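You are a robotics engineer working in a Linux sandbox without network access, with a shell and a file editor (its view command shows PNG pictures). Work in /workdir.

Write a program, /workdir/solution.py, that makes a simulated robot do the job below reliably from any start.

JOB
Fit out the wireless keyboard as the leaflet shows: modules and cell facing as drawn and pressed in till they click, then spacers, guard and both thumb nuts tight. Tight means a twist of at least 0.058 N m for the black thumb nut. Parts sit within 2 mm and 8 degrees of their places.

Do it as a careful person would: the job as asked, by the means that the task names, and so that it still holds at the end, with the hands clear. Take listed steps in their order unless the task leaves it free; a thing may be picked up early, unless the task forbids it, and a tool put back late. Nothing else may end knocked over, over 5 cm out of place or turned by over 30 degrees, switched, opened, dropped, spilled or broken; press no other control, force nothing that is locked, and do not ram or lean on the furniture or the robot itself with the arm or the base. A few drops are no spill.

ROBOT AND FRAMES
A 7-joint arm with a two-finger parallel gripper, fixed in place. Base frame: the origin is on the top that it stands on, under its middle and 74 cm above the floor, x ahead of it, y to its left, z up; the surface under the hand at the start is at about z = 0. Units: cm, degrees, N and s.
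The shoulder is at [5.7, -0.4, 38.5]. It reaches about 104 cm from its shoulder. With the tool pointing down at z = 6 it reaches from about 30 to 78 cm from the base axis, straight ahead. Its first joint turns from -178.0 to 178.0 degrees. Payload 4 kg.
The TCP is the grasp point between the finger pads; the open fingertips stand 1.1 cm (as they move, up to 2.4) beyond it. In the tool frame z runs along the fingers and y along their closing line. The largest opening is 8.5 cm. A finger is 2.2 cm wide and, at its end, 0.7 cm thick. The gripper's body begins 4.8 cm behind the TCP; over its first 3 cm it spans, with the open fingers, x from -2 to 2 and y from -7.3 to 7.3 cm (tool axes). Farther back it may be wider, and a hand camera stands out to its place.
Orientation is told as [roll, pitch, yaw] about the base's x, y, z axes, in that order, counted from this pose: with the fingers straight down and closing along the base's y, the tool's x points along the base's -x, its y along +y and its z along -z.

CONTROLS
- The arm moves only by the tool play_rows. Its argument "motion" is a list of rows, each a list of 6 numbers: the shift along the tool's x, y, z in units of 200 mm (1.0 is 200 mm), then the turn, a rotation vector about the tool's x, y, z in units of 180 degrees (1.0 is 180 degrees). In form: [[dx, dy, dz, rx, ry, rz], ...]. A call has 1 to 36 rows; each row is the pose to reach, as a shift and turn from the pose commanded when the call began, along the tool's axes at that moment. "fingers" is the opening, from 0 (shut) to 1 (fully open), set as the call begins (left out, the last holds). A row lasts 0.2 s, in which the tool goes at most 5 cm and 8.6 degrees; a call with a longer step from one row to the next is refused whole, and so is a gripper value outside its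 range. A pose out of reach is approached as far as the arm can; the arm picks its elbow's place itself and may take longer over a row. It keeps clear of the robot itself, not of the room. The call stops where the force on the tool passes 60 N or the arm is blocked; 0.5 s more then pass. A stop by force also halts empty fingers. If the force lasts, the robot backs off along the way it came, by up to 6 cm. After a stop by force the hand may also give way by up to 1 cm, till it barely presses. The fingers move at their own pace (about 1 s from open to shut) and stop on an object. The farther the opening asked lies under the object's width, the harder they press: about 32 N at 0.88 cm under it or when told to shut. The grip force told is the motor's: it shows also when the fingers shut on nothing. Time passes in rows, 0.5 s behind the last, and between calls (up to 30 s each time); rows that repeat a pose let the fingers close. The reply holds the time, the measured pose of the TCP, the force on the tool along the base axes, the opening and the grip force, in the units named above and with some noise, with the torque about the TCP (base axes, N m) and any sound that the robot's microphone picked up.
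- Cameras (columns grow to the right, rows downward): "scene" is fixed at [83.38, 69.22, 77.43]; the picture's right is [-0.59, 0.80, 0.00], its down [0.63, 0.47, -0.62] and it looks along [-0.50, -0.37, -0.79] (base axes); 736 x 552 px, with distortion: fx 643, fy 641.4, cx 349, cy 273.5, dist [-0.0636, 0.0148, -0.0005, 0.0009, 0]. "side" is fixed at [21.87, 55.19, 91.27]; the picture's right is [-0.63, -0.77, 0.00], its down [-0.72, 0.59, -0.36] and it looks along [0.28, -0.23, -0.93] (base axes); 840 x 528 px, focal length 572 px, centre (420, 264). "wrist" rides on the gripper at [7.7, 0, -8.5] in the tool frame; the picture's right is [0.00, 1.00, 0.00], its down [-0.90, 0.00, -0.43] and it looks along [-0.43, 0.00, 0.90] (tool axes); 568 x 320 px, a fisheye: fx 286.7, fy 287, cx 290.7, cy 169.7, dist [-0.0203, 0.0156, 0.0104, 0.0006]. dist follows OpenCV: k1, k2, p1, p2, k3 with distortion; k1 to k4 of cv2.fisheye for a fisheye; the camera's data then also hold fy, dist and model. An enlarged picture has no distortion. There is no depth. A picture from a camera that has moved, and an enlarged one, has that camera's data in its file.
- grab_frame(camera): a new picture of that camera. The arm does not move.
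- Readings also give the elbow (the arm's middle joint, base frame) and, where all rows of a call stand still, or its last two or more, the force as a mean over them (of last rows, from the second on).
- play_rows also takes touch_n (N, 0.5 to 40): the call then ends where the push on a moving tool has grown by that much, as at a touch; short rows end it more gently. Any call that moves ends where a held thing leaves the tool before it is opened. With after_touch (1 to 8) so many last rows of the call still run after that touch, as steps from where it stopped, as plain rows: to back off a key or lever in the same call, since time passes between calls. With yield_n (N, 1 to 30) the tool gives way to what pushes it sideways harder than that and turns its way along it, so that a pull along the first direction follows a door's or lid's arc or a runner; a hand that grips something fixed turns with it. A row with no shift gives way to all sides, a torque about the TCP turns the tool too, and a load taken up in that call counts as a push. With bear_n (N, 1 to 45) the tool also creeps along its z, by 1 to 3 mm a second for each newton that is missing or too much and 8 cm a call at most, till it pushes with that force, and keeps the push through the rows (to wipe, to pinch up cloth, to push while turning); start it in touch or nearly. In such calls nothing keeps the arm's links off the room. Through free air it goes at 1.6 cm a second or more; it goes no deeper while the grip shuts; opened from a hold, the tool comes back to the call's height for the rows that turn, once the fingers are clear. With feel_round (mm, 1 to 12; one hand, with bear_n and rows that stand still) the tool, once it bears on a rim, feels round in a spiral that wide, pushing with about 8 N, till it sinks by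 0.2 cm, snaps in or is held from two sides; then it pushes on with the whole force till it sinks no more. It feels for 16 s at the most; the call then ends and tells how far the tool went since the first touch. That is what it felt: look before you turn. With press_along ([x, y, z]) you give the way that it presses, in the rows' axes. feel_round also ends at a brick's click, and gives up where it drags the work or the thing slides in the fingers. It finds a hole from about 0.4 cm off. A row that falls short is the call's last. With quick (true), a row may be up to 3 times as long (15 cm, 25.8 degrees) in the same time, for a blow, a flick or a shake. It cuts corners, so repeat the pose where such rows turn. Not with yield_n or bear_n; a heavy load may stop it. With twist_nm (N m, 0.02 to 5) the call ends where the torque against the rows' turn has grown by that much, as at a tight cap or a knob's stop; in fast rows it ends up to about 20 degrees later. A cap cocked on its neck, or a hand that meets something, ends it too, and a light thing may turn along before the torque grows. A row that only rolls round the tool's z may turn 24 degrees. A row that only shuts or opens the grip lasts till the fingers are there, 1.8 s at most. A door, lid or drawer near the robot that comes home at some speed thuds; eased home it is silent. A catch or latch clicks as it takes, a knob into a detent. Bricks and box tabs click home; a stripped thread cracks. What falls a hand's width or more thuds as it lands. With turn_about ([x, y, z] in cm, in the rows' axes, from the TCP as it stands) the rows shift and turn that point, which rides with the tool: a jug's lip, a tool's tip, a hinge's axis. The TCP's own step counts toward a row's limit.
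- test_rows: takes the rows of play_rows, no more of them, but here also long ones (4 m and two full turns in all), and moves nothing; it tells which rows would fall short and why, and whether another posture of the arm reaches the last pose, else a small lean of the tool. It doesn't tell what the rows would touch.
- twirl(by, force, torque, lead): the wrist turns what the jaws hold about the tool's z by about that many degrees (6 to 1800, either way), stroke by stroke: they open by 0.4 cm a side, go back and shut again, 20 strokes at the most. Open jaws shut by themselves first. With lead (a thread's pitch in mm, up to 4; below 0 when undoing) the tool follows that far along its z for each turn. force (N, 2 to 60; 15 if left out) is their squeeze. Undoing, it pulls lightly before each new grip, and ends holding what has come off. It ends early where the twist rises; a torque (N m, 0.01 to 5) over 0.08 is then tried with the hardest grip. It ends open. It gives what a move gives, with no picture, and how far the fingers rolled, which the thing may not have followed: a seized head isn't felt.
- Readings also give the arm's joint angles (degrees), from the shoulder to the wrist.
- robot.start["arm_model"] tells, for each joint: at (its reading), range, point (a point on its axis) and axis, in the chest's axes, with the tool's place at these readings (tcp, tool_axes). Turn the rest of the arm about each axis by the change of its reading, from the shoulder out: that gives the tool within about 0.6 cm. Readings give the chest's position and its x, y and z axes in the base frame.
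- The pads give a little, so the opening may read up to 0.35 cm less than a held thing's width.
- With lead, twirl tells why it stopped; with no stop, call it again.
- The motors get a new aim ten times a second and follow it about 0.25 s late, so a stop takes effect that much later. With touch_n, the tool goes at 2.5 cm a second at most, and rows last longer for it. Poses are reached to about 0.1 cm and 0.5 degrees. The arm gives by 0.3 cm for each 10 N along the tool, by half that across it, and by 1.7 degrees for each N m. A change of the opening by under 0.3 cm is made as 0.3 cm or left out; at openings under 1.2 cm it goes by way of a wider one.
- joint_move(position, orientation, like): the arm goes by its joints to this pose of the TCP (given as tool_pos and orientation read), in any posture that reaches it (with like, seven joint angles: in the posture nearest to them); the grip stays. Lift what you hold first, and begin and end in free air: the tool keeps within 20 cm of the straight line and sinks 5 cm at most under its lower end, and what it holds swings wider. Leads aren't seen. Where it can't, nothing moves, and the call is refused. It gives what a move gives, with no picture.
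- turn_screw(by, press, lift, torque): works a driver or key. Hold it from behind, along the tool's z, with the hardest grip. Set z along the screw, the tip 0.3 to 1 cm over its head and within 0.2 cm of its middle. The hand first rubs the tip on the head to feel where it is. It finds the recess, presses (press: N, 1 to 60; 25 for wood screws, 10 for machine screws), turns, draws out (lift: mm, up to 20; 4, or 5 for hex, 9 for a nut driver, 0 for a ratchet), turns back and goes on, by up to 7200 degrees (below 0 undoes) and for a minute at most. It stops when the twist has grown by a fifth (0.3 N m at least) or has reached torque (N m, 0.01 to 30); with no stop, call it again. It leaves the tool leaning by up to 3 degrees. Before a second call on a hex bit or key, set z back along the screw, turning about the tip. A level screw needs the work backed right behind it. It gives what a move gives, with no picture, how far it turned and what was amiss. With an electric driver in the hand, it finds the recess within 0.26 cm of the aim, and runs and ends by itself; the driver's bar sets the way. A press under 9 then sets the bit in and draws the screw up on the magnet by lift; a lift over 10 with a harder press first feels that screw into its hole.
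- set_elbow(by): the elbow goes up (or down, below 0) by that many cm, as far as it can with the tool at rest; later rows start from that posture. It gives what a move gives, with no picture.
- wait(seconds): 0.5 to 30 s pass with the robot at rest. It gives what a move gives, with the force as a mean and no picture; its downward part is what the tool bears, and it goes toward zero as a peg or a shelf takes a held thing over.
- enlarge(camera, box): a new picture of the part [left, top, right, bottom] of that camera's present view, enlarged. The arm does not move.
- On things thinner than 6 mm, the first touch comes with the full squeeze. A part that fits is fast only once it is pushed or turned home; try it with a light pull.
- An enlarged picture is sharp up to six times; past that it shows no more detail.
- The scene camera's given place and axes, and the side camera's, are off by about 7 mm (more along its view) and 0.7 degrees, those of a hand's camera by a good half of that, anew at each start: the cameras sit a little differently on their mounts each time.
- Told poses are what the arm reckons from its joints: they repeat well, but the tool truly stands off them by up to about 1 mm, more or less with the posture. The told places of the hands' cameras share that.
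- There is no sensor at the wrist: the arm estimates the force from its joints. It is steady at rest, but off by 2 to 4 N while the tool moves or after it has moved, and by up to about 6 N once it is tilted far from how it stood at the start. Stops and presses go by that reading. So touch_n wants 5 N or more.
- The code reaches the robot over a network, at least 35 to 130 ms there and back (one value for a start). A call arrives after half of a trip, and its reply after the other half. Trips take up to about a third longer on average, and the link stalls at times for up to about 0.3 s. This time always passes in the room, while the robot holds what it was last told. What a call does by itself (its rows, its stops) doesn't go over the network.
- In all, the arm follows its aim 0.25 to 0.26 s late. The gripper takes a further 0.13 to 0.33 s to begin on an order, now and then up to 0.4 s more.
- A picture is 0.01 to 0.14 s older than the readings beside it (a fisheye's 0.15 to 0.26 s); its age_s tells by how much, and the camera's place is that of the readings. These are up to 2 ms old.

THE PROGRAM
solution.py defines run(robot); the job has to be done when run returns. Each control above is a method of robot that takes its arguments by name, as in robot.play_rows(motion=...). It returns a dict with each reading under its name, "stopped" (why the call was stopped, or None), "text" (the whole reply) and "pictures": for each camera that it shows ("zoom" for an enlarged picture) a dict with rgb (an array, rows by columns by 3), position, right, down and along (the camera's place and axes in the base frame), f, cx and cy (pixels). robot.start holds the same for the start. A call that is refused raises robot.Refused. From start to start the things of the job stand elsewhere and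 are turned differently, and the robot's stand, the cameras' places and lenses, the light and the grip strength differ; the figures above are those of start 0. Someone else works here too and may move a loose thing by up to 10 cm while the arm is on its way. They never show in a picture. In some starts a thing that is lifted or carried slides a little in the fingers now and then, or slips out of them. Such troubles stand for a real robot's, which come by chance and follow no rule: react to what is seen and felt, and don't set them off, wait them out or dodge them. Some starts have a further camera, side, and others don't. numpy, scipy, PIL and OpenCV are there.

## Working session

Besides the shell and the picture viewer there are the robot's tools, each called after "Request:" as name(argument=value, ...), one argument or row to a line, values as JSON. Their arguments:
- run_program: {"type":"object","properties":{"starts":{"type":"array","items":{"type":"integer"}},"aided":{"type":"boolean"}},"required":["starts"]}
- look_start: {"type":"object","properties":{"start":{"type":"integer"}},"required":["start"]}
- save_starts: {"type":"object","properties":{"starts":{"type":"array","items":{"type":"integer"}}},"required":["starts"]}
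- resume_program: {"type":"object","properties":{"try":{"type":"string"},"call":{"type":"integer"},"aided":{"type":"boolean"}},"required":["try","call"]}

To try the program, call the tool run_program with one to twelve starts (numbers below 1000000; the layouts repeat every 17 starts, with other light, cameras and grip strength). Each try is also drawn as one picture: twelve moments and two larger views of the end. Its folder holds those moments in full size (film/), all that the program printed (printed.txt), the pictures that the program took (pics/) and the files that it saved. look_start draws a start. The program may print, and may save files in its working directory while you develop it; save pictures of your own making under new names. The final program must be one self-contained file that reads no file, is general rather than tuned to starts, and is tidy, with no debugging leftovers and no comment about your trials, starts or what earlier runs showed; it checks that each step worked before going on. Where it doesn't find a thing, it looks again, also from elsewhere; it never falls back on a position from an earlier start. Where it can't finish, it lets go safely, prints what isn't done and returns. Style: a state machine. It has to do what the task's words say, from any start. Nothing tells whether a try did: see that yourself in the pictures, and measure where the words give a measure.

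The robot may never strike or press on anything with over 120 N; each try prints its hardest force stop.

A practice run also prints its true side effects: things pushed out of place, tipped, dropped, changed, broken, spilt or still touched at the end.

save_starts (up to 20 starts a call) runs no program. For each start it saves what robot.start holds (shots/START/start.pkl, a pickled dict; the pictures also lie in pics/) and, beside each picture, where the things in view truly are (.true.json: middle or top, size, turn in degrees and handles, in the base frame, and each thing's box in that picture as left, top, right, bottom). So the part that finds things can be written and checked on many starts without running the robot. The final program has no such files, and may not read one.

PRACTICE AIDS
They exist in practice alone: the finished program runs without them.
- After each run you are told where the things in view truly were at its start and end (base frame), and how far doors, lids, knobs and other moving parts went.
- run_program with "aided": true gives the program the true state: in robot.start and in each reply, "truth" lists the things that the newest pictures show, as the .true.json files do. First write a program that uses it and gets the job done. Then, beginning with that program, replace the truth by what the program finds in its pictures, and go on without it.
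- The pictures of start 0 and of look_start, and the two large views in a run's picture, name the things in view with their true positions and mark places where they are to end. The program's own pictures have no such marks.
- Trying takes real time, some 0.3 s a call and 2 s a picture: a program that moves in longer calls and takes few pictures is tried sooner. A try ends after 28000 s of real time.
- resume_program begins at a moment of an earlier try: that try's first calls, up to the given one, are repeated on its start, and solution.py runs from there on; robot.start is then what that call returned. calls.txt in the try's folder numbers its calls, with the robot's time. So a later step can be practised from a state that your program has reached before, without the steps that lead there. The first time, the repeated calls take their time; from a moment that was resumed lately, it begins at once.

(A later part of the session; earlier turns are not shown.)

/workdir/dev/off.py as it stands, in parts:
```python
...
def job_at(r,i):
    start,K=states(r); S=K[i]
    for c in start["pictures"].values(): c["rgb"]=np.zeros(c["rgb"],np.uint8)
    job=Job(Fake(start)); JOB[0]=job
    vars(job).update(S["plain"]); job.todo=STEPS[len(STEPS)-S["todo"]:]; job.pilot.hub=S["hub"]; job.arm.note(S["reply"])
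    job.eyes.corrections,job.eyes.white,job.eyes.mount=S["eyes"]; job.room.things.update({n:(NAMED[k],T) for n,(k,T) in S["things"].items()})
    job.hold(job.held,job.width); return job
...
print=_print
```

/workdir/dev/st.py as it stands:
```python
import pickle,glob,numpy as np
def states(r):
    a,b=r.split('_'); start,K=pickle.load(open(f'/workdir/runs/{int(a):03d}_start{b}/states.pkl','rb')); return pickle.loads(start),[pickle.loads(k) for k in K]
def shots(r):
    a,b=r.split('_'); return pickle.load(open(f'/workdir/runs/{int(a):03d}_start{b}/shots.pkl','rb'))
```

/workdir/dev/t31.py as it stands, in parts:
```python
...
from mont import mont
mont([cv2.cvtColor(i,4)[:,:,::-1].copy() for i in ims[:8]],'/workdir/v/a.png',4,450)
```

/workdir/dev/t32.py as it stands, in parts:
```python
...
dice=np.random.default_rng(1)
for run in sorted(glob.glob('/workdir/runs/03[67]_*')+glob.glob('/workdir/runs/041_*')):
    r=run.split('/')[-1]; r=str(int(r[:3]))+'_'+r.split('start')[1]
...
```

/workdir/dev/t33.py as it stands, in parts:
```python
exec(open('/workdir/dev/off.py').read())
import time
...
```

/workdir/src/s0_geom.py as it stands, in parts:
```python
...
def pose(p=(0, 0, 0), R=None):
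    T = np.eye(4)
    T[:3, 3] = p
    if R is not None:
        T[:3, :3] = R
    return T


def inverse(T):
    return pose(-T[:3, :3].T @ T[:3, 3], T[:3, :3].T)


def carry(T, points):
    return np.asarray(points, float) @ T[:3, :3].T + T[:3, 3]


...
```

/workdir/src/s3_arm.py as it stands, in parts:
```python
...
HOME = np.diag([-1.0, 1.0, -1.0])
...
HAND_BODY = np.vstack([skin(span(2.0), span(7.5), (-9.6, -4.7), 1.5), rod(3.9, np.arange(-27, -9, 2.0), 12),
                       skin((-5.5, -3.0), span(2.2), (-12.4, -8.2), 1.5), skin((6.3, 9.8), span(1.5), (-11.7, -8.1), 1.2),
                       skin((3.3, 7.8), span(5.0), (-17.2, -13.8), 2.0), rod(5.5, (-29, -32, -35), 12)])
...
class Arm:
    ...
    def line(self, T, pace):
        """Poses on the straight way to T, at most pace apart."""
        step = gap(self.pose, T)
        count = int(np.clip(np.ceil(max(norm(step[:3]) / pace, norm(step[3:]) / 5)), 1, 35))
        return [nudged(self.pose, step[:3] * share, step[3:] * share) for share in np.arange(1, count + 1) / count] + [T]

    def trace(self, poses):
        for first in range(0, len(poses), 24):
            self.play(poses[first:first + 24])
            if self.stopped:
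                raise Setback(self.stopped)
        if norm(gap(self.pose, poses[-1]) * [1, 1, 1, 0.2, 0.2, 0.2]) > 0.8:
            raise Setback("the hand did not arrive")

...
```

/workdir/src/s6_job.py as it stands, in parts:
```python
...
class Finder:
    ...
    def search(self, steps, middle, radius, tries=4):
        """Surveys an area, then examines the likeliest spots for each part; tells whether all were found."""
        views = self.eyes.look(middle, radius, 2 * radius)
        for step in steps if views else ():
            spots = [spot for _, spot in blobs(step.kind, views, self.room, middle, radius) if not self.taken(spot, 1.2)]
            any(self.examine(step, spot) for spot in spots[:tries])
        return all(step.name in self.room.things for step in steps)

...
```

View /workdir/runs/043_start104/film.png

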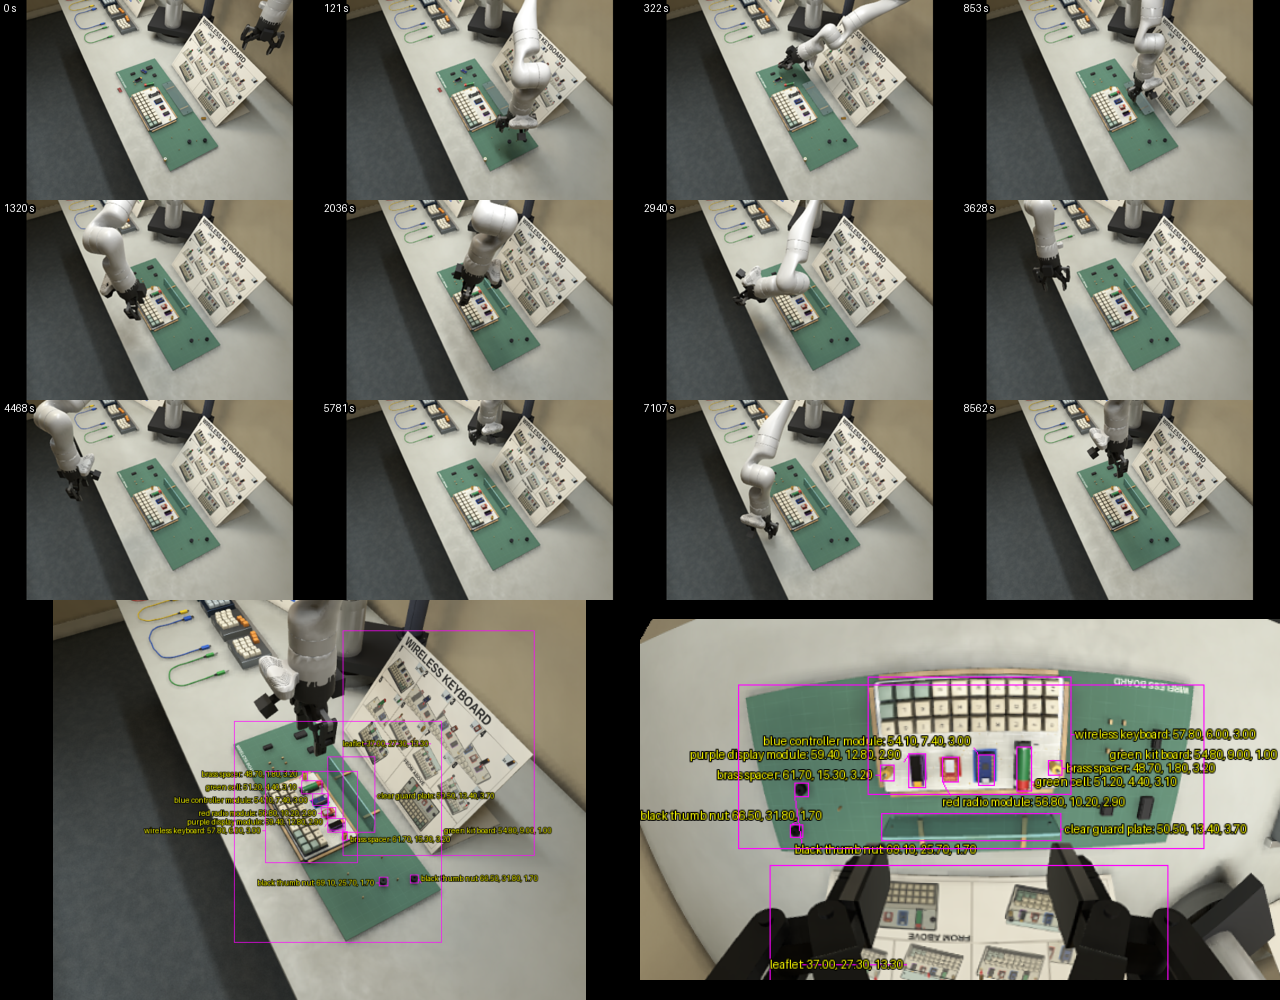

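```bash
cd /workdir; grep -n "force on the tool passed\|blocked" runs/043_start104/trace.txt | cut -c1-200; grep -c "no way" runs/043_start104/log.txt; cat shots/*/pics/*.true.json shots/*/*.true.json 2>/dev/null | grep -o '"name": "[^"]*"' | sort | uniq -c; ls shots | head -50; ls shots/0 shots/0/pics
```

```text
287:840 t=1699.5 joint_move 0  {} -> [48.54, 49.58, 39.87] [-6.2, 39.1, 138.4] F[-2.1, -0.5, -2.2] M[0.16, -0.59, 0.08] o=6.54 the arm was blocked (hand on something outside); the commanded pose is no
508:1164 t=2541.4 joint_move 0  {} -> [49.81, 47.69, 37.17] [3.1, 43.7, 140.8] F[-4.0, 0.7, -1.2] M[-0.1, -0.65, 0.12] o=6.54 the arm was blocked; the commanded pose is now the measured one 
698:1442 t=3242.5 joint_move 0  {} -> [-10.8, -15.35, 15.36] [0.2, 50.0, 160.5] F[-0.6, -0.6, -0.6] M[-0.05, -0.17, -0.02] o=6.54 the arm was blocked; the commanded pose is now the measured one 
905:1747 t=4012.8 joint_move 0  {} -> [47.11, 49.98, 38.43] [-4.9, 35.9, 138.7] F[-2.5, 0.0, -0.5] M[-0.03, -0.41, 0.0] o=6.54 the arm was blocked; the commanded pose is now the measured one 
1111:2048 t=4770.1 joint_move 0  {} -> [19.72, 47.57, 35.59] [13.4, 6.5, 21.3] F[2.0, -2.8, 0.7] M[0.29, 0.14, -0.1] o=6.51 the force on the tool passed its limit at 60 N (the readings are from after 
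1333:2371 t=5604.8 joint_move 0  {} -> [45.68, 47.18, 37.08] [11.1, 36.3, 145.9] F[0.5, 1.0, 1.3] M[0.01, 0.04, -0.19] o=6.54 the arm was blocked; the commanded pose is now the measured one 
1542:2678 t=6447.2 joint_move 0  {} -> [47.2, 50.1, 38.38] [-4.9, 35.8, 138.5] F[-1.1, -1.3, 1.0] M[0.47, 0.0, 0.14] o=6.54 the arm was blocked; the commanded pose is now the measured one 
1762:3001 t=7324.6 joint_move 0  {} -> [49.59, 47.38, 37.27] [3.0, 43.9, 140.3] F[-2.4, 3.0, -1.0] M[0.01, -0.32, -0.38] o=6.54 the arm was blocked (hand on something outside); the commanded pose is n
0
    222 "name": "black thumb nut"
    111 "name": "blue controller module"
    222 "name": "brass spacer"
    111 "name": "clear guard plate"
      3 "name": "green cable"
    111 "name": "green cell"
     87 "name": "green kit board"
      3 "name": "green plug"
     78 "name": "leaflet"
    111 "name": "purple display module"
    111 "name": "red radio module"
     90 "name": "wireless keyboard"
0
1
10
11
12
13
14
15
16
17
18
19
2
20
21
22
23
24
25
26
27
28
29
3
30
31
32
33
34
35
36
4
5
6
7
8
9
shots/0:
pics
start.pkl

shots/0/pics:
000_scene.json
000_scene.png
000_scene.true.json
000_side.json
000_side.png
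000_side.true.json
000_wrist.json
000_wrist.png
000_wrist.true.json
```

```bash
cd /workdir; cat > dev/t34.py <<'EOF'
exec(open('/workdir/dev/off.py').read())
import re
im=np.full((1000,1400,3),255,np.uint8); px=lambda p:(int(700+p[0]*7),int(500-p[1]*7))
cv2.rectangle(im,px((-29,-11.5)),px((29,11.5)),(0,160,0),2); cv2.rectangle(im,px((-21,17)),px((21,36)),(120,120,120),1)
for g in range(-90,91,10): cv2.putText(im,str(g),(px((g,0))[0]-10,15),0,0.4,(0,0,0)); cv2.putText(im,str(g),(2,px((0,g))[1]),0,0.4,(0,0,0))
def rows(run):
    for l in open(run+'/trace.txt'):
        m=re.search(r'-> \[(.*?)\] \[(.*?)\]',l)
        if m: yield l,pose(np.array(m[1].split(','),float),Rotation.from_euler('xyz',np.array(m[2].split(','),float),degrees=True).as_matrix()@HOME)
allp=[]
for run in sorted(glob.glob('/workdir/runs/03[67]_*')+glob.glob('/workdir/runs/041_*')):
    r=run.split('/')[-1]; r=str(int(r[:3]))+'_'+r.split('start')[1]
    if r=='41_102': continue
    job=job_at(r,3); K=inverse(job.kit); P=[]
    for n,(l,T) in enumerate(rows(run)):
        if n>2: P.append(carry(K@T,HAND_BODY[::9]))
    P=np.vstack(P); print(r,P.min(0).round(0),P.max(0).round(0),'base',carry(K,[0,0,0]).round(0)); allp.append(P)
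    for p in P[::3]: cv2.circle(im,px(p),1,(255,0,0) if p[2]>20 else (0,140,255),-1)
    cv2.circle(im,px(carry(K,[0,0,0])),8,(0,0,0),2)
for r,ref in (('042_start102','41_102'),('043_start104','41_104')):
    K=inverse(job_at(ref,3).kit)
    for l,T in rows('/workdir/runs/'+r):
        if 'blocked' in l or 'passed' in l: cv2.circle(im,px(carry(K,T[:3,3])),9,(0,0,255),-1); cv2.line(im,px(carry(K,T[:3,3])),px(carry(K@T,[0,0,-30])),(0,0,255),2)
cv2.imwrite('/workdir/v/a.png',im)
EOF
python dev/t34.py
```

```text
36_10 [-57. -29.   2.] [44. 47. 65.] base [-45.  33.   0.]
36_2 [-58. -35.   2.] [36. 43. 65.] base [-45.  33.  -0.]
36_4 [-56. -29.   4.] [37. 43. 65.] base [-45.  33.  -0.]
36_6 [-31. -23.   8.] [36. 44. 65.] base [-40.  38.  -0.]
36_7 [-57. -22.   3.] [31. 44. 65.] base [-45.  33.  -0.]
36_9 [-34. -34.   1.] [38. 30. 65.] base [45. 33.  0.]
37_11 [-36. -33.   1.] [32. 47. 65.] base [-45.  28.  -0.]
37_12 [-44. -31.   2.] [45. 26. 65.] base [-45.  33.  -0.]
37_13 [-48. -26.   7.] [38. 46. 65.] base [-35.  28.   0.]
37_14 [-33. -23.   4.] [44. 30. 65.] base [45. 33.  0.]
37_15 [-50. -25.   4.] [33. 47. 65.] base [-45.  38.  -0.]
37_16 [-48. -23.   7.] [31. 43. 65.] base [-45.  23.   0.]
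37_8 [-48. -33.   3.] [35. 43. 65.] base [-45.  33.  -0.]
41_103 [-37. -23.   8.] [38. 30. 65.] base [45. 33. -0.]
41_104 [-57. -30.   2.] [35. 43. 67.] base [-45.  33.  -0.]
41_105 [-33. -23.   8.] [37. 30. 65.] base [45. 33. -0.]
41_106 [-53. -27.   5.] [34. 43. 65.] base [-45.  33.  -0.]
41_107 [-36. -24.   5.] [36. 43. 65.] base [-45.  33.  -0.]
41_108 [-35. -27.   8.] [36. 44. 65.] base [-40.  38.   0.]
41_109 [-53. -27.   3.] [32. 47. 65.] base [-45.  33.   0.]
41_110 [-49. -34.   7.] [35. 43. 65.] base [-45.  33.  -0.]
41_111 [-34. -34.   1.] [37. 30. 65.] base [45. 33. -0.]
41_112 [-61. -41.   2.] [34. 47. 65.] base [-45.  33.   0.]
41_113 [-39. -32.   1.] [29. 47. 65.] base [-45.  28.   0.]
```

View /workdir/v/a.png

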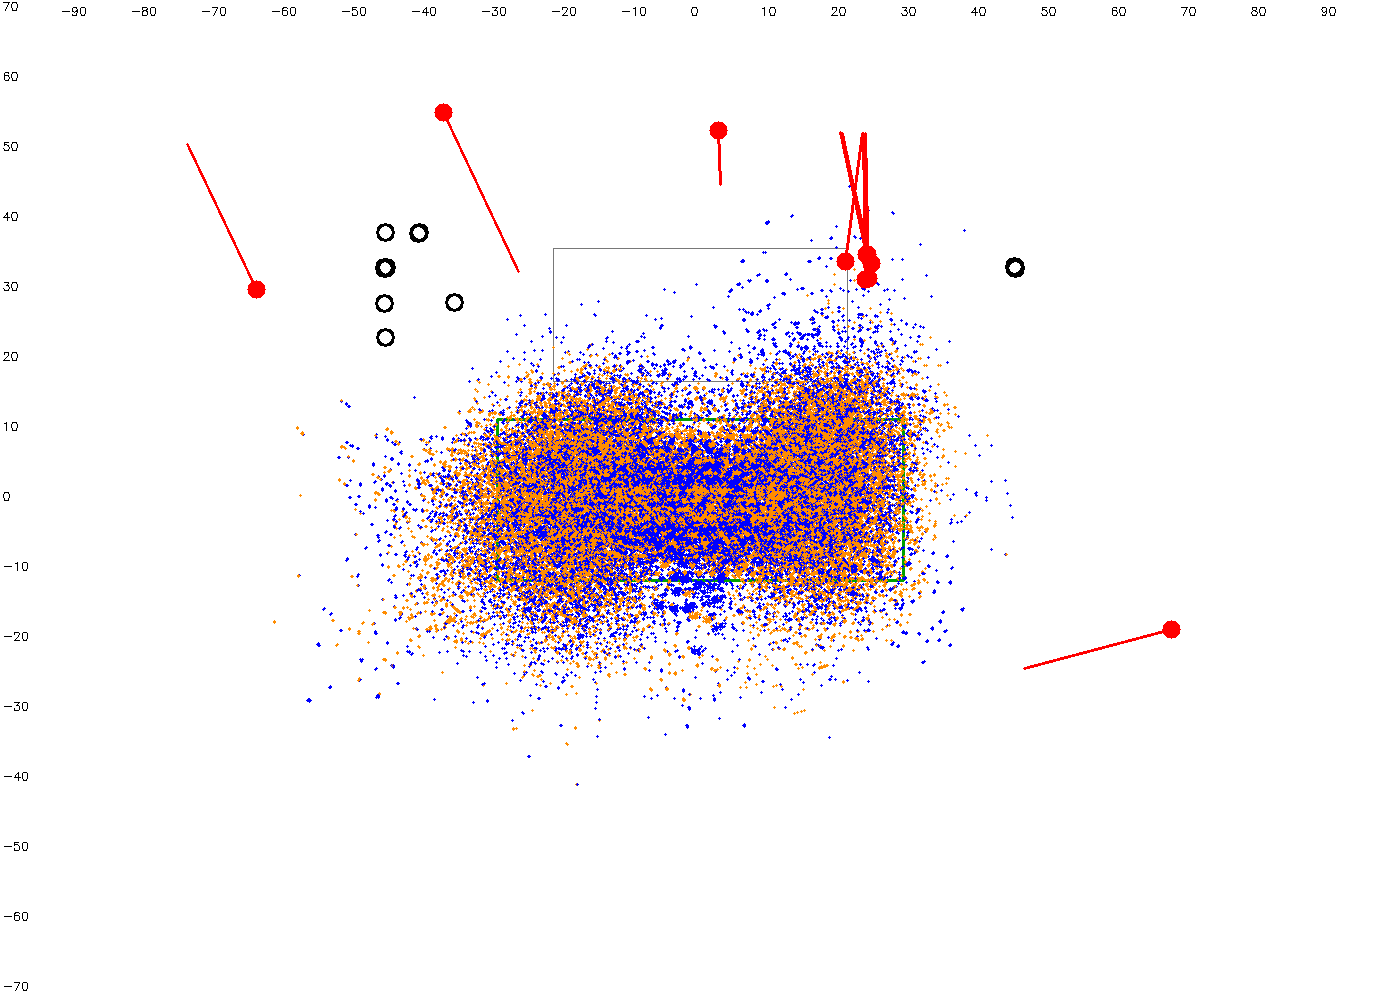

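```bash
cd /workdir; ls; ls src dev; wc -l src/*; cat dev/mk.sh
```

```text
__pycache__
dev
pics
runs
shots
solution.py
src
src_old
start0
v
dev:
ba.py
ba3.pkl
base.py
cal
collect.py
cols.pkl
common.py
dbg.py
ds.py
e1.py
ed.py
fit2.py
fit_kb.py
fit_parts.py
heldset.py
mk.sh
mont.py
off.py
ortho.py
pics.py
resume.py
slips.py
st.py
sumup.py
t1.py
t10.py
t11.py
t12.py
t13.py
t14.py
t15.py
t16.py
t17.py
t2.py
t20.py
t21.py
t22.py
t23.py
t24.py
t3.py
t30.py
t31.py
t32.py
t33.py
t34.py
t4.py
t5.py
t6.py
t7.py
t8.py
t9.py
t_board.py
t_grip.py
t_kin.py
t_stand.py
vis0.py
x1.py
x2.py
x3.py
x_guard.py
x_press.py
x_push.py

src:
s0_geom.py
s1_models.py
s2_vision.py
s3_arm.py
s4_plan.py
s5_eyes.py
s6_job.py
   187 src/s0_geom.py
   105 src/s1_models.py
   354 src/s2_vision.py
   202 src/s3_arm.py
   411 src/s4_plan.py
   154 src/s5_eyes.py
   470 src/s6_job.py
  1883 total
cd /workdir; if [ "$1" = final ]; then cat src/s*.py | grep -v '#dbg$' > solution.py; else cat src/s*.py dev/dbg.py $1 > solution.py; fi; python -m py_compile solution.py
```

```bash
cd /workdir; cat src/s0_geom.py src/s1_models.py
```

```text
"""Fits out the wireless keyboard: three modules, the cell, two spacers, the guard and two thumb nuts.

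Lengths are in cm, angles in degrees, and poses are 4 x 4 matrices in the robot's base frame.
Every thing is known as a set of painted convex solids. The same solids serve to find it in the
pictures and to keep the hand clear of it.
"""
import collections
import functools
import itertools

import cv2
import numpy as np
from scipy.linalg import block_diag
from scipy.ndimage import gaussian_filter
from scipy.optimize import least_squares
from scipy.spatial import ConvexHull
from scipy.spatial.transform import Rotation

X, Y, Z = np.eye(3)


class Setback(Exception):
    """A step did not work; the state machine decides how to go on."""


class Refusal(Setback):
    """The robot would not take an order, and nothing moved."""


# ---------------------------------------------------------------- geometry

def turn(vector):
    return cv2.Rodrigues(np.radians(np.asarray(vector, float)))[0]


def turn_of(R):
    return np.degrees(Rotation.from_matrix(R[:3, :3]).as_rotvec())


def pose(p=(0, 0, 0), R=None):
    T = np.eye(4)
    T[:3, 3] = p
    if R is not None:
        T[:3, :3] = R
    return T


def inverse(T):
    return pose(-T[:3, :3].T @ T[:3, 3], T[:3, :3].T)


def carry(T, points):
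    return np.asarray(points, float) @ T[:3, :3].T + T[:3, 3]


def nudged(T, shift=(0, 0, 0), spin=(0, 0, 0)):
    """The pose shifted, and turned about its own origin, along the axes of its parent frame."""
    return pose(T[:3, 3] + shift, turn(spin) @ T[:3, :3])


def gap(A, B):
    """The shift and the turn that lead from pose A to pose B."""
    return np.r_[B[:3, 3] - A[:3, 3], turn_of(B[:3, :3] @ A[:3, :3].T)]


def norm(v):
    return np.linalg.norm(v, axis=-1)


def unit(v):
    return v / (norm(v)[..., None] + 1e-12)


def angle(a, b):
    return np.degrees(np.arccos(np.clip(unit(a) @ unit(b), -1, 1)))


def wrap(a):
    return (a + 180) % 360 - 180


def heading(v):
    return np.degrees(np.arctan2(v[1], v[0]))


def righting(a, b=Z):
    """The least turn that brings direction a to direction b."""
    axis = np.cross(a, b)
    return turn(unit(axis if norm(axis) > 1e-9 else np.cross(a, X + 0.3 * Y)) * angle(a, b))


def level(T, z):
    """The pose set upright at the height z."""
    return pose([T[0, 3], T[1, 3], z], righting(T[:3, 2]) @ T[:3, :3])


def hand_axes(azimuth, pitch=0.0, roll=0.0):
    """Fingers down and the camera toward azimuth; a pitch above 0 leans the hand away from the camera's side."""
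    return turn(Z * azimuth) @ np.diag([1.0, -1.0, -1.0]) @ turn(Y * pitch) @ turn(X * roll)


def span(half, middle=0.0):
    return middle - half, middle + half


def ladder(reach, step):
    return np.arange(-int(reach / step), int(reach / step) + 1) * step


def box(x, y, z):
    return np.array(list(itertools.product(x, y, z)), float)


def ring(radius, z, sides=24, at=(0, 0)):
    a = np.arange(sides) * 2 * np.pi / sides
    return np.c_[at[0] + radius * np.cos(a), at[1] + radius * np.sin(a), np.full(sides, z)]


def rod(radius, z, sides=24, at=(0, 0)):
    return np.vstack([ring(radius, height, sides, at) for height in z])


def skin(x, y, z, step):
    """Points spread over the faces of a box."""
    axes = [np.linspace(a, b, max(2, int(np.ceil(abs(b - a) / step)) + 1)) for a, b in (x, y, z)]
    grid = box(*axes)
    return grid[((grid == grid.min(0)) | (grid == grid.max(0))).any(1)]


class Shape:
    """Painted convex solids, with points strung along their edges."""

    def __init__(self, solids, spacing=0.1):
        self.paints = np.array([paint for paint, _ in solids])
        self.solids = [np.asarray(points, float) for _, points in solids]
        self.corners = np.vstack(self.solids)
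        planes, edges = [], []
        for k, points in enumerate(self.solids):
            hull = ConvexHull(points)
            faces = hull.equations
            planes.append(np.unique(faces.round(6), axis=0))
            for i, j in [(i, j) for i, row in enumerate(hull.neighbors) for j in row if j > i]:
                bend = faces[i, :3] @ faces[j, :3]
                a, b = points[list(set(hull.simplices[i]) & set(hull.simplices[j]))]
                if bend < 0.99999 and norm(b - a) > 0.01:
                    count = max(1, int(norm(b - a) / spacing))
                    rest = np.r_[unit(b - a), faces[i, :3], faces[j, :3], bend > 0.85, k]
                    edges += [np.r_[a + (b - a) * (n + 0.5) / count, rest] for n in range(count)]
        self.first = np.cumsum([0] + [len(p) for p in planes[:-1]])
        self.planes = np.vstack(planes).astype(np.float32)
        edges = np.array(edges)
        self.dots, self.tangents, self.left, self.right = np.split(edges[:, :12], 4, axis=1)
        self.smooth, self.owner = edges[:, 12] > 0, edges[:, 13].astype(int)
        self.low, self.high, self.radius = self.corners.min(0), self.corners.max(0), norm(self.corners).max()
        self.bulk = max(1.0, self.radius / 2.6)
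        hull = np.unique(ConvexHull(self.corners).equations.round(3), axis=0)
        stable = hull[((-hull[:, :3] * hull[:, 3:]) @ hull[:, :3].T + hull[:, 3]).max(1) < 0.04]
        self.ups, self.heights = unit(-stable[:, :3]), -stable[:, 3]
        self.bold = np.array([norm(np.ptp(points, axis=0)) > 0.65 for points in self.solids])[self.owner]

    def cast(self, origin, rays):
        """For each ray, the solid that it meets first (-1 for none) and how far off that is."""
        slope = self.planes[:, :3] @ rays.T.astype(np.float32)
        slope[slope == 0] = 1e-9
        far = -(self.planes[:, :3] @ origin + self.planes[:, 3]).astype(np.float32)[:, None] / slope
        enter = np.maximum.reduceat(np.where(slope < 0, far, -np.inf), self.first)
        leave = np.minimum.reduceat(np.where(slope > 0, far, np.inf), self.first)
        enter[(enter >= leave) | (enter < 0)] = np.inf
        depth = enter.min(0)
        return np.where(np.isfinite(depth), enter.argmin(0), -1), depth

    def edges_seen(self, eye, fine=True):
        """The indices of the edge points that show from there; those of tiny solids only if fine."""
        toward, paints = eye - self.dots, self.paints[self.owner]
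        left, right = (self.left * toward).sum(1) > 0, (self.right * toward).sum(1) > 0
        index = np.flatnonzero(np.where(self.smooth, left != right, left | right | (paints == "glass"))
                               & (self.bold | fine) & (paints != "unseen"))
        toward, aside = toward[index], 0.02 * unit(np.cross(self.tangents[index], toward[index]))
        open_air = self.cast(eye, unit(-toward))[1] > norm(toward) - np.where(self.smooth[index], 0.3, 0.03)
        beside = [self.cast(eye, unit(s * aside - toward))[0] == self.owner[index] for s in (-1, 1)]
        return index[open_air & (beside[0] | beside[1]) | (paints[index] == "glass")]

    def distance(self, points):
        """How far each point lies outside the solids, at the least."""
        heights = self.planes[:, :3] @ points.T.astype(np.float32) + self.planes[:, 3:]
        return np.maximum.reduceat(heights, self.first).min(0)


# ---------------------------------------------------------------- the things

COLOURS = dict(white=(200, 200, 200), black=(35, 35, 38), hole=(5, 5, 5), blue=(30, 50, 130), red=(150, 40, 35),
               purple=(80, 35, 110), gold=(170, 135, 65), steel=(120, 120, 120), unseen=(170, 170, 160))

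# Each paint's shades, from the dullest to the one under glare.
SHADES = dict(blue=[(12, 22, 60), (25, 42, 105), (70, 80, 145), (165, 168, 200)],
              red=[(70, 12, 14), (140, 30, 34), (160, 85, 92), (215, 175, 185)],
              purple=[(45, 18, 70), (90, 45, 130), (130, 100, 160), (185, 165, 205)],
              green=[(8, 42, 18), (28, 95, 48), (60, 160, 95), (85, 170, 115)],
              gold=[(22, 35, 10), (55, 65, 22), (100, 75, 22), (185, 135, 45), (235, 210, 110)],
              black=[(8, 18, 14), (12, 12, 12), (30, 30, 33), (65, 65, 72)],
              steel=[(85, 85, 85), (140, 140, 145), (245, 245, 255)],
              glass=[(50, 62, 65), (160, 190, 197)],
              hole=[(0, 0, 0), (12, 7, 3)])

TELLTALES = dict(blue=dict(blue=1), red=dict(red=1), purple=dict(purple=1, black=0.3, gold=0.3), cell=dict(green=1, red=1),
                 spacer=dict(gold=1), nut=dict(black=1), guard=dict(glass=1))

# The kit's frame lies on the table under the middle of the green board: x to the right, y toward the leaflet.
BOARD_TOP, DECK, ROW, RAILS = 1.0, 2.2, -0.65, 8.5
SOCKET_TOP, STUD_TOP, STUDS, HOLDER = DECK + 0.7, DECK + 2.89, (-9.4, 9.4), -5.8
SIDES = ("left", "right")
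SOCKETS = dict(blue=(-1.6, 1.052, 1.675, 0.762, 12), red=(2.3, 0.921, 0.914, 0.635, 6), purple=(6.0, 0.67, 1.294, 0.381, 9))


def keyboard_solids():
    solids = [("white", box(span(10.2), (-5.0, 2.17), (DECK - 0.01, DECK))),
              ("unseen", box(span(9.65), (-10.4, -4.65), (DECK, DECK + 1.65)))]
    for paint, (x, half_x, half_y, row, count) in SOCKETS.items():
        solids += [(paint, box(span(half_x + 0.257, x), span(half_y + 0.257, ROW), (DECK, DECK + 0.003))),
                   ("black", box(span(half_x, x), span(half_y, ROW), (DECK, SOCKET_TOP)))]
    for x in STUDS:
        solids += [("gold", rod(0.553, (DECK, DECK + 0.003), 24, (x, ROW))),
                   ("steel", np.vstack([rod(0.198, (DECK, STUD_TOP - 0.19), 16, (x, ROW)), ring(0.08, STUD_TOP, 16, (x, ROW))]))]
    solids.append(("black", box(span(0.941, HOLDER), span(2.843, ROW), (DECK, DECK + 0.163))))
    for paint, side in (("red", 1), ("black", -1)):
        solids.append((paint, box(span(0.589, HOLDER), span(0.137, ROW + side * 2.708), (DECK, DECK + 1.378))))
        solids += [("steel", box(span(0.084, HOLDER + x), span(0.3, ROW + side * 1.8), (DECK, DECK + 1.08))) for x in (-0.841, 0.841)]
    return solids


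def fixture_solids():
    """The keyboard's nest, and the foam blocks, pegs, rails and pins that the parts came on."""
    wood = [box(span(11.1), (-11.5, 3.0), (0, DECK - 0.2))]
    wood += [box(span(0.2, x), span(0.3, y), (0, 1.65)) for x in span(0.93, -17.5) for y in span(1.8, -4)]
    wood += [box(span(0.3, x), span(2.2, RAILS), (0, 1.7)) for x in span(6.4)]
    wood += [rod(0.17, (0, 2.0), 8, (x, y)) for x in (17, 23) for y in (4.5, -4)]
    foam = [box(span(half_x, x), span(half_y, y), (0, 1.7))
            for x, y, half_x, half_y in ((-23.5, 5.5, 1.05, 1.7), (-17.5, 5.5, 0.92, 0.95), (-23.5, -4, 0.67, 1.3))]
    return [("gold", points) for points in wood] + [("black", points) for points in foam]


def leaflet_solids():
    """A leaning sheet on a prop, printed with a frame of panels; its origin lies under the middle of its foot."""
    face = pose([0, 0, 0.3], turn(X * 60))
    panels = [box(x, y, (0, 0.01)) for x in ((-20.1, 0), (0, 20.1)) for y in ((1.0, 9.75), (9.75, 18.45), (18.45, 27.25))]
    return [("paper", carry(face, points)) for points in panels + [box(span(21), (0.15, 30.3), (-0.4, 0))]] \
        + [("unseen", [(x, y, z) for x in span(20.9) for y, z in ((0.6, 0), (15.4, 26), (19.5, 0))])]


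KEYBOARD = Shape(keyboard_solids(), 0.15)
BOARD = Shape([("mat", box(span(29), span(11.5), (0, BOARD_TOP)))], 50)
FIXTURES = Shape(fixture_solids(), 5)
LEAFLET = Shape(leaflet_solids(), 0.5)
STAND = Shape([("unseen", box((-9, 15), (-12, 23), (0, 10.3))), ("unseen", rod(6, (0, 30), 8, (6, 0))),
               ("unseen", rod(5, (0, 90), 8, (-3, 17)))], 50)
OBSTACLE = Shape([("unseen", rod(1.5, (0, 3), 8))], 50)
LEAFLET_ZONE = Shape([("unseen", [(x, y, z) for x in (-34, 34) for y, z in ((12, 0), (26, 27), (40, 27), (40, 0))])], 50)


def module_solids(paint, half_x, half_y, fittings, pads=True):
    """A module's frame lies in the middle of its board; its marked end is toward y."""
    row, count = SOCKETS[paint][3:]
    solids = [(paint, box(span(half_x), span(half_y), span(0.08)))]
    solids += [(finish, box(span(half), y, (0.08, top))) for finish, half, y, top in fittings]
    for x in (-row, row):
        solids.append(("black", box(span(0.125, x), span(0.127 * count), (-0.33, -0.08))))
        for y in (np.arange(count) - (count - 1) / 2) * 0.254:
            solids.append(("gold", box(span(0.034, x), span(0.034, y), (-0.88, -0.33))))
            solids += [("gold", rod(0.097, (0.08, 0.082), 12, (x, y)))] * pads
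    return solids


def lying(points):
    return points[:, [0, 2, 1]]


SHAPES = dict(
    blue=Shape(module_solids("blue", 0.9, 1.65, [("steel", 0.41, (1.04, 1.7), 0.4), ("black", 0.35, (-0.6, 0.1), 0.175)])),
    red=Shape(module_solids("red", 0.8, 1.4, [("steel", 0.485, (-1.18, 0.28), 0.3)])),
    purple=Shape(module_solids("purple", 0.7, 1.9, [("black", 0.6, (-1.8, 1.2), 0.295), ("gold", 0.45, (1.2, 1.91), 0.195)], False)),
    cell=Shape([("green", lying(rod(0.705, (-2.33, 1.25)))), ("red", lying(rod(0.705, (1.25, 2.34)))),
                ("steel", lying(rod(0.7, (-2.48, -2.33)))), ("steel", lying(rod(0.27, (2.34, 2.48))))]),
    spacer=Shape([("gold", rod(0.6, span(1.0), 6)), ("hole", rod(0.22, span(1.002), 6))]),
    nut=Shape([("black", np.vstack([rod(0.79, (-0.28, 0.34)), rod(0.73, (-0.35, 0.42)), ring(0.44, -0.45)])), ("black", rod(0.44, (-0.88, -0.45))),
               ("hole", rod(0.21, (-0.882, 0.422)))]))
SHAPES["guard"] = Shape([("glass", np.vstack([rod(0.5, span(0.15), 16, (x, y)) for x in span(9.7) for y in span(2.2)]))]
                        + [("glass", rod(0.22, span(0.15), 16, (x, 0))) for x in STUDS], 0.12)
MARKS = dict(dict.fromkeys(SOCKETS, [1.5 * Y, -1.5 * Y, X]), cell=[2 * Y, -2 * Y], spacer=[Z, -Z], nut=[Z, -Z], guard=[X, Y])

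# The grips from straight above with which a part can be seated: the pads' offsets along it, and their depths below its origin.
SEATING_GRIPS = dict(dict.fromkeys(SOCKETS, ((0, -0.3, 0.3, -0.6, 0.6), (0.5, 0.4))), cell=((0, -0.25, 0.25), (0.45, 0.3)),
                     spacer=((0, -0.4, 0.4), (0.4, 0.1, -0.2)), nut=((0,), (0.5, 0.3)), guard=((1.4,), (0.4, 0.2, 0.05)))
```

```bash
cd /workdir; cat src/s3_arm.py
```

```text
# ---------------------------------------------------------------- the arm

HOME = np.diag([-1.0, 1.0, -1.0])
FULL_OPENING, EMPTY = 8.5, 0.25
PAD_WIDTH, PAD_THICKNESS, PAD_LENGTH = 2.2, 0.72, 3.75


def tip_depth(opening):
    """How far the fingertips stand beyond the TCP."""
    return np.sqrt(5.71 ** 2 - (opening / 2 - 0.53) ** 2) - 3.285


def finger_boxes(opening):
    """The pads, their backs and the links, as spans along the tool's axes."""
    tip, y = tip_depth(opening), opening / 2
    one = [(span(PAD_WIDTH / 2), (y, y + PAD_THICKNESS), (tip - PAD_LENGTH, tip)),
           (span(0.75), (y + PAD_THICKNESS, y + 1.35), (tip - PAD_LENGTH, tip - 0.55)),
           (span(1.9), (y, y + 1.6), (tip - 7.0, tip - PAD_LENGTH)),
           (span(1.4), (y + 1.6, y + 3.4), (tip - 7.0, tip - PAD_LENGTH))]
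    return one + [(x, (-b, -a), z) for x, (a, b), z in one]


HAND_BODY = np.vstack([skin(span(2.0), span(7.5), (-9.6, -4.7), 1.5), rod(3.9, np.arange(-27, -9, 2.0), 12),
                       skin((-5.5, -3.0), span(2.2), (-12.4, -8.2), 1.5), skin((6.3, 9.8), span(1.5), (-11.7, -8.1), 1.2),
                       skin((3.3, 7.8), span(5.0), (-17.2, -13.8), 2.0), rod(5.5, (-29, -32, -35), 12)])


@functools.lru_cache(None)
def finger_points(opening):
    return np.vstack([skin(*spans, 0.3 if k % 4 < 2 else 1.0) for k, spans in enumerate(finger_boxes(opening))])


class Kinematics:
    def __init__(self, start):
        model, chest = start["arm_model"], pose(start["chest position"], np.array(start["chest axes"]).T)
        self.at, (self.low, self.high) = np.array(model["at"]), np.array(model["range"]).T
        self.points, self.axes = carry(chest, model["point"]), unit(np.array(model["axis"]) @ chest[:3, :3].T)
        self.tool = chest @ pose(model["tcp"], np.array(model["tool_axes"]).T)
        self.wrist = carry(inverse(self.tool), self.points[5])
        self.shoulder = self.points[1]
        self.upper, self.fore = norm(self.points[3] - self.points[1]), norm(self.points[5] - self.points[3])

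    def forward(self, q):
        """The tool's pose, and a point on each joint's axis with its direction."""
        T, points, axes = np.eye(4), [], []
        for point, axis, change in zip(self.points, self.axes, q - self.at):
            points.append(T[:3, :3] @ point + T[:3, 3])
            axes.append(T[:3, :3] @ axis)
            R = turn(axis * change)
            T = T @ pose(point - R @ point, R)
        return T @ self.tool, np.array(points), np.array(axes)

    def stretch(self, T):
        """The share of the arm's length that this pose takes up."""
        return norm(carry(T, self.wrist) - self.shoulder) / (self.upper + self.fore)

    def postures(self, T, swings=(0, 20, -20, 45, -45)):
        """Joint angles for the pose, with the elbow up or swung aside by the third joint."""
        wrist = carry(T, self.wrist)
        out = wrist - self.shoulder
        cosine = (out @ out - self.upper ** 2 - self.fore ** 2) / (2 * self.upper * self.fore)
        if not -0.8 < cosine < 0.95:
            return
        bend = np.degrees(np.arccos(cosine))
        lean = angle(out, Z) - heading([self.upper + self.fore * cosine, self.fore * np.sqrt(1 - cosine ** 2)])
        for swing in swings:
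            q = np.array([heading(out), lean, swing, bend, 0, 0, 0])
            for _ in range(12):
                straight, points, axes = self.forward(q)
                if norm(wrist - points[5]) < 0.1:
                    break
                J = np.radians(np.cross(axes, points[5] - points))[[0, 1, 3]].T
                q[[0, 1, 3]] += np.clip(np.linalg.lstsq(J, wrist - points[5], rcond=None)[0], -25, 25)
            else:
                continue
            frame = np.array([np.cross(axes[5], axes[4]), axes[5], axes[4]])
            M = frame @ T[:3, :3] @ straight[:3, :3].T @ frame.T
            first, middle = heading(M[:2, 2]), angle(M[:, 2], Z)
            last = heading((turn(-Y * middle) @ turn(-Z * first) @ M)[:, 0])
            for ends in ([first, middle, last], [first + 180, -middle, last + 180]):
                angles = wrap(np.r_[q[:4], ends])
                if self.slack(angles) > 3:
                    yield angles

    def nearest(self, T, q):
        """The joint angles for the pose that lie nearest to q, or None."""
        for _ in range(40):
            S, points, axes = self.forward(q)
            error = gap(S, T)
            if norm(error[:3]) < 0.1 and norm(error[3:]) < 0.3:
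                return q
            J = np.hstack([np.radians(np.cross(axes, S[:3, 3] - points)), axes]).T
            freedom = np.clip(np.minimum(q - self.low, self.high - q) / 20, 0.05, 1) * J
            step = freedom.T @ np.linalg.solve(freedom @ J.T + 1e-3 * np.eye(6), error)
            q = np.clip(q + step * min(1, 8 / np.abs(step).max()), self.low + 1, self.high - 1)
        return None

    def slack(self, q):
        return np.minimum(q - self.low, self.high - q).min()

    def links(self, q):
        """The tool's pose, and points along the middle of the upper arm, the forearm and the wrist."""
        T, points, _ = self.forward(q)
        chain = points[[1, 3, 5, 6]]
        return T, np.vstack([np.linspace(a, b, 8) for a, b in zip(chain, chain[1:])])


class Arm:
    """The robot's controls in terms of poses, with its newest readings."""

    def __init__(self, robot):
        self.robot, self.clicks, self.still = robot, 0, True
        self.note(robot.start)

    def note(self, reply):
        self.reply = reply
        self.pose = pose(reply["tool_pos"], Rotation.from_euler("xyz", reply["orientation"], degrees=True).as_matrix() @ HOME)
        self.joints, self.opening, self.stopped = np.array(reply["joint angles"]), reply["opening"], reply["stopped"]
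        self.clicks += any(line.startswith("heard") and ("snap" in line or "click" in line) for line in reply["text"].split("\n"))

    def call(self, control, **arguments):
        try:
            self.note(getattr(self.robot, control)(**arguments))
        except self.robot.Refused as refusal:
            raise Refusal(f"{control} was refused: {refusal}")
        self.still = control == "wait"
        if "heard" in self.reply["text"]: print("   ", [l for l in self.reply["text"].split("\n") if "heard" in l])  #dbg

    def motion(self, poses):
        """The rows that lead through the poses; their turns count on past a half turn."""
        rows, spin = [], np.zeros(3)
        for T in poses:
            step = gap(np.eye(4), inverse(self.pose) @ T)
            spin = min((step[3:], step[3:] - 360 * unit(step[3:])), key=lambda option: norm(option - spin))
            rows.append(np.r_[step[:3] / 20, spin / 180].tolist())
        return rows

    def reaches(self, poses):
        """Whether the arm could go through the poses from its present posture."""
        try:
            reply = self.robot.test_rows(motion=self.motion(poses))
            if reply.get("would fall short") or not hasattr(self, "shown"): self.shown = note("test", len(poses), reply["text"][:150])  #dbg
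            return not reply.get("would fall short")
        except self.robot.Refused:
            return False

    def play(self, poses, **options):
        self.call("play_rows", motion=self.motion(poses), **options)

    def line(self, T, pace):
        """Poses on the straight way to T, at most pace apart."""
        step = gap(self.pose, T)
        count = int(np.clip(np.ceil(max(norm(step[:3]) / pace, norm(step[3:]) / 5)), 1, 35))
        return [nudged(self.pose, step[:3] * share, step[3:] * share) for share in np.arange(1, count + 1) / count] + [T]

    def trace(self, poses):
        for first in range(0, len(poses), 24):
            self.play(poses[first:first + 24])
            if self.stopped:
                raise Setback(self.stopped)
        if norm(gap(self.pose, poses[-1]) * [1, 1, 1, 0.2, 0.2, 0.2]) > 0.8:
            raise Setback("the hand did not arrive")

    def glide(self, T, pace=1.0):
        self.trace(self.line(T, pace))

    def settle(self, T):
        """Small moves that take up what is left between the hand and the pose."""
        for _ in range(3):
            step = gap(self.pose, T)
            if norm(step[:3]) > 0.06 or norm(step[3:]) > 0.6:
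                self.glide(T, 0.3)

    def feel(self, rise, pace, force=6.5):
        """Moves down, or up, and tells whether something was met on the way."""
        self.play(self.line(nudged(self.pose, Z * rise), pace), touch_n=force)
        return bool(self.stopped)

    def bear(self, force, **options):
        self.play([self.pose] * 4, bear_n=force, **options)

    def swing(self, T, q):
        """Goes to the pose by the joints; tells whether the robot took the order."""
        orientation = Rotation.from_matrix(T[:3, :3] @ HOME).as_euler("xyz", degrees=True)
        try:
            self.call("joint_move", position=T[:3, 3].tolist(), orientation=orientation.tolist(), like=q.tolist())
        except Refusal as refusal:  #dbg
            print("   ", str(refusal)[:300])  #dbg
            return False  #dbg
        except Refusal:
            return False
        if self.stopped or norm(gap(self.pose, T)[:3]) > 1:
            raise Setback(self.stopped or "the hand did not arrive")
        return True

    def fingers(self, opening):
        self.play([self.pose] * 3, fingers=float(np.clip(opening / FULL_OPENING, 0, 1)))

    def rest(self):
        if not self.still:
            self.call("wait", seconds=0.5)
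```

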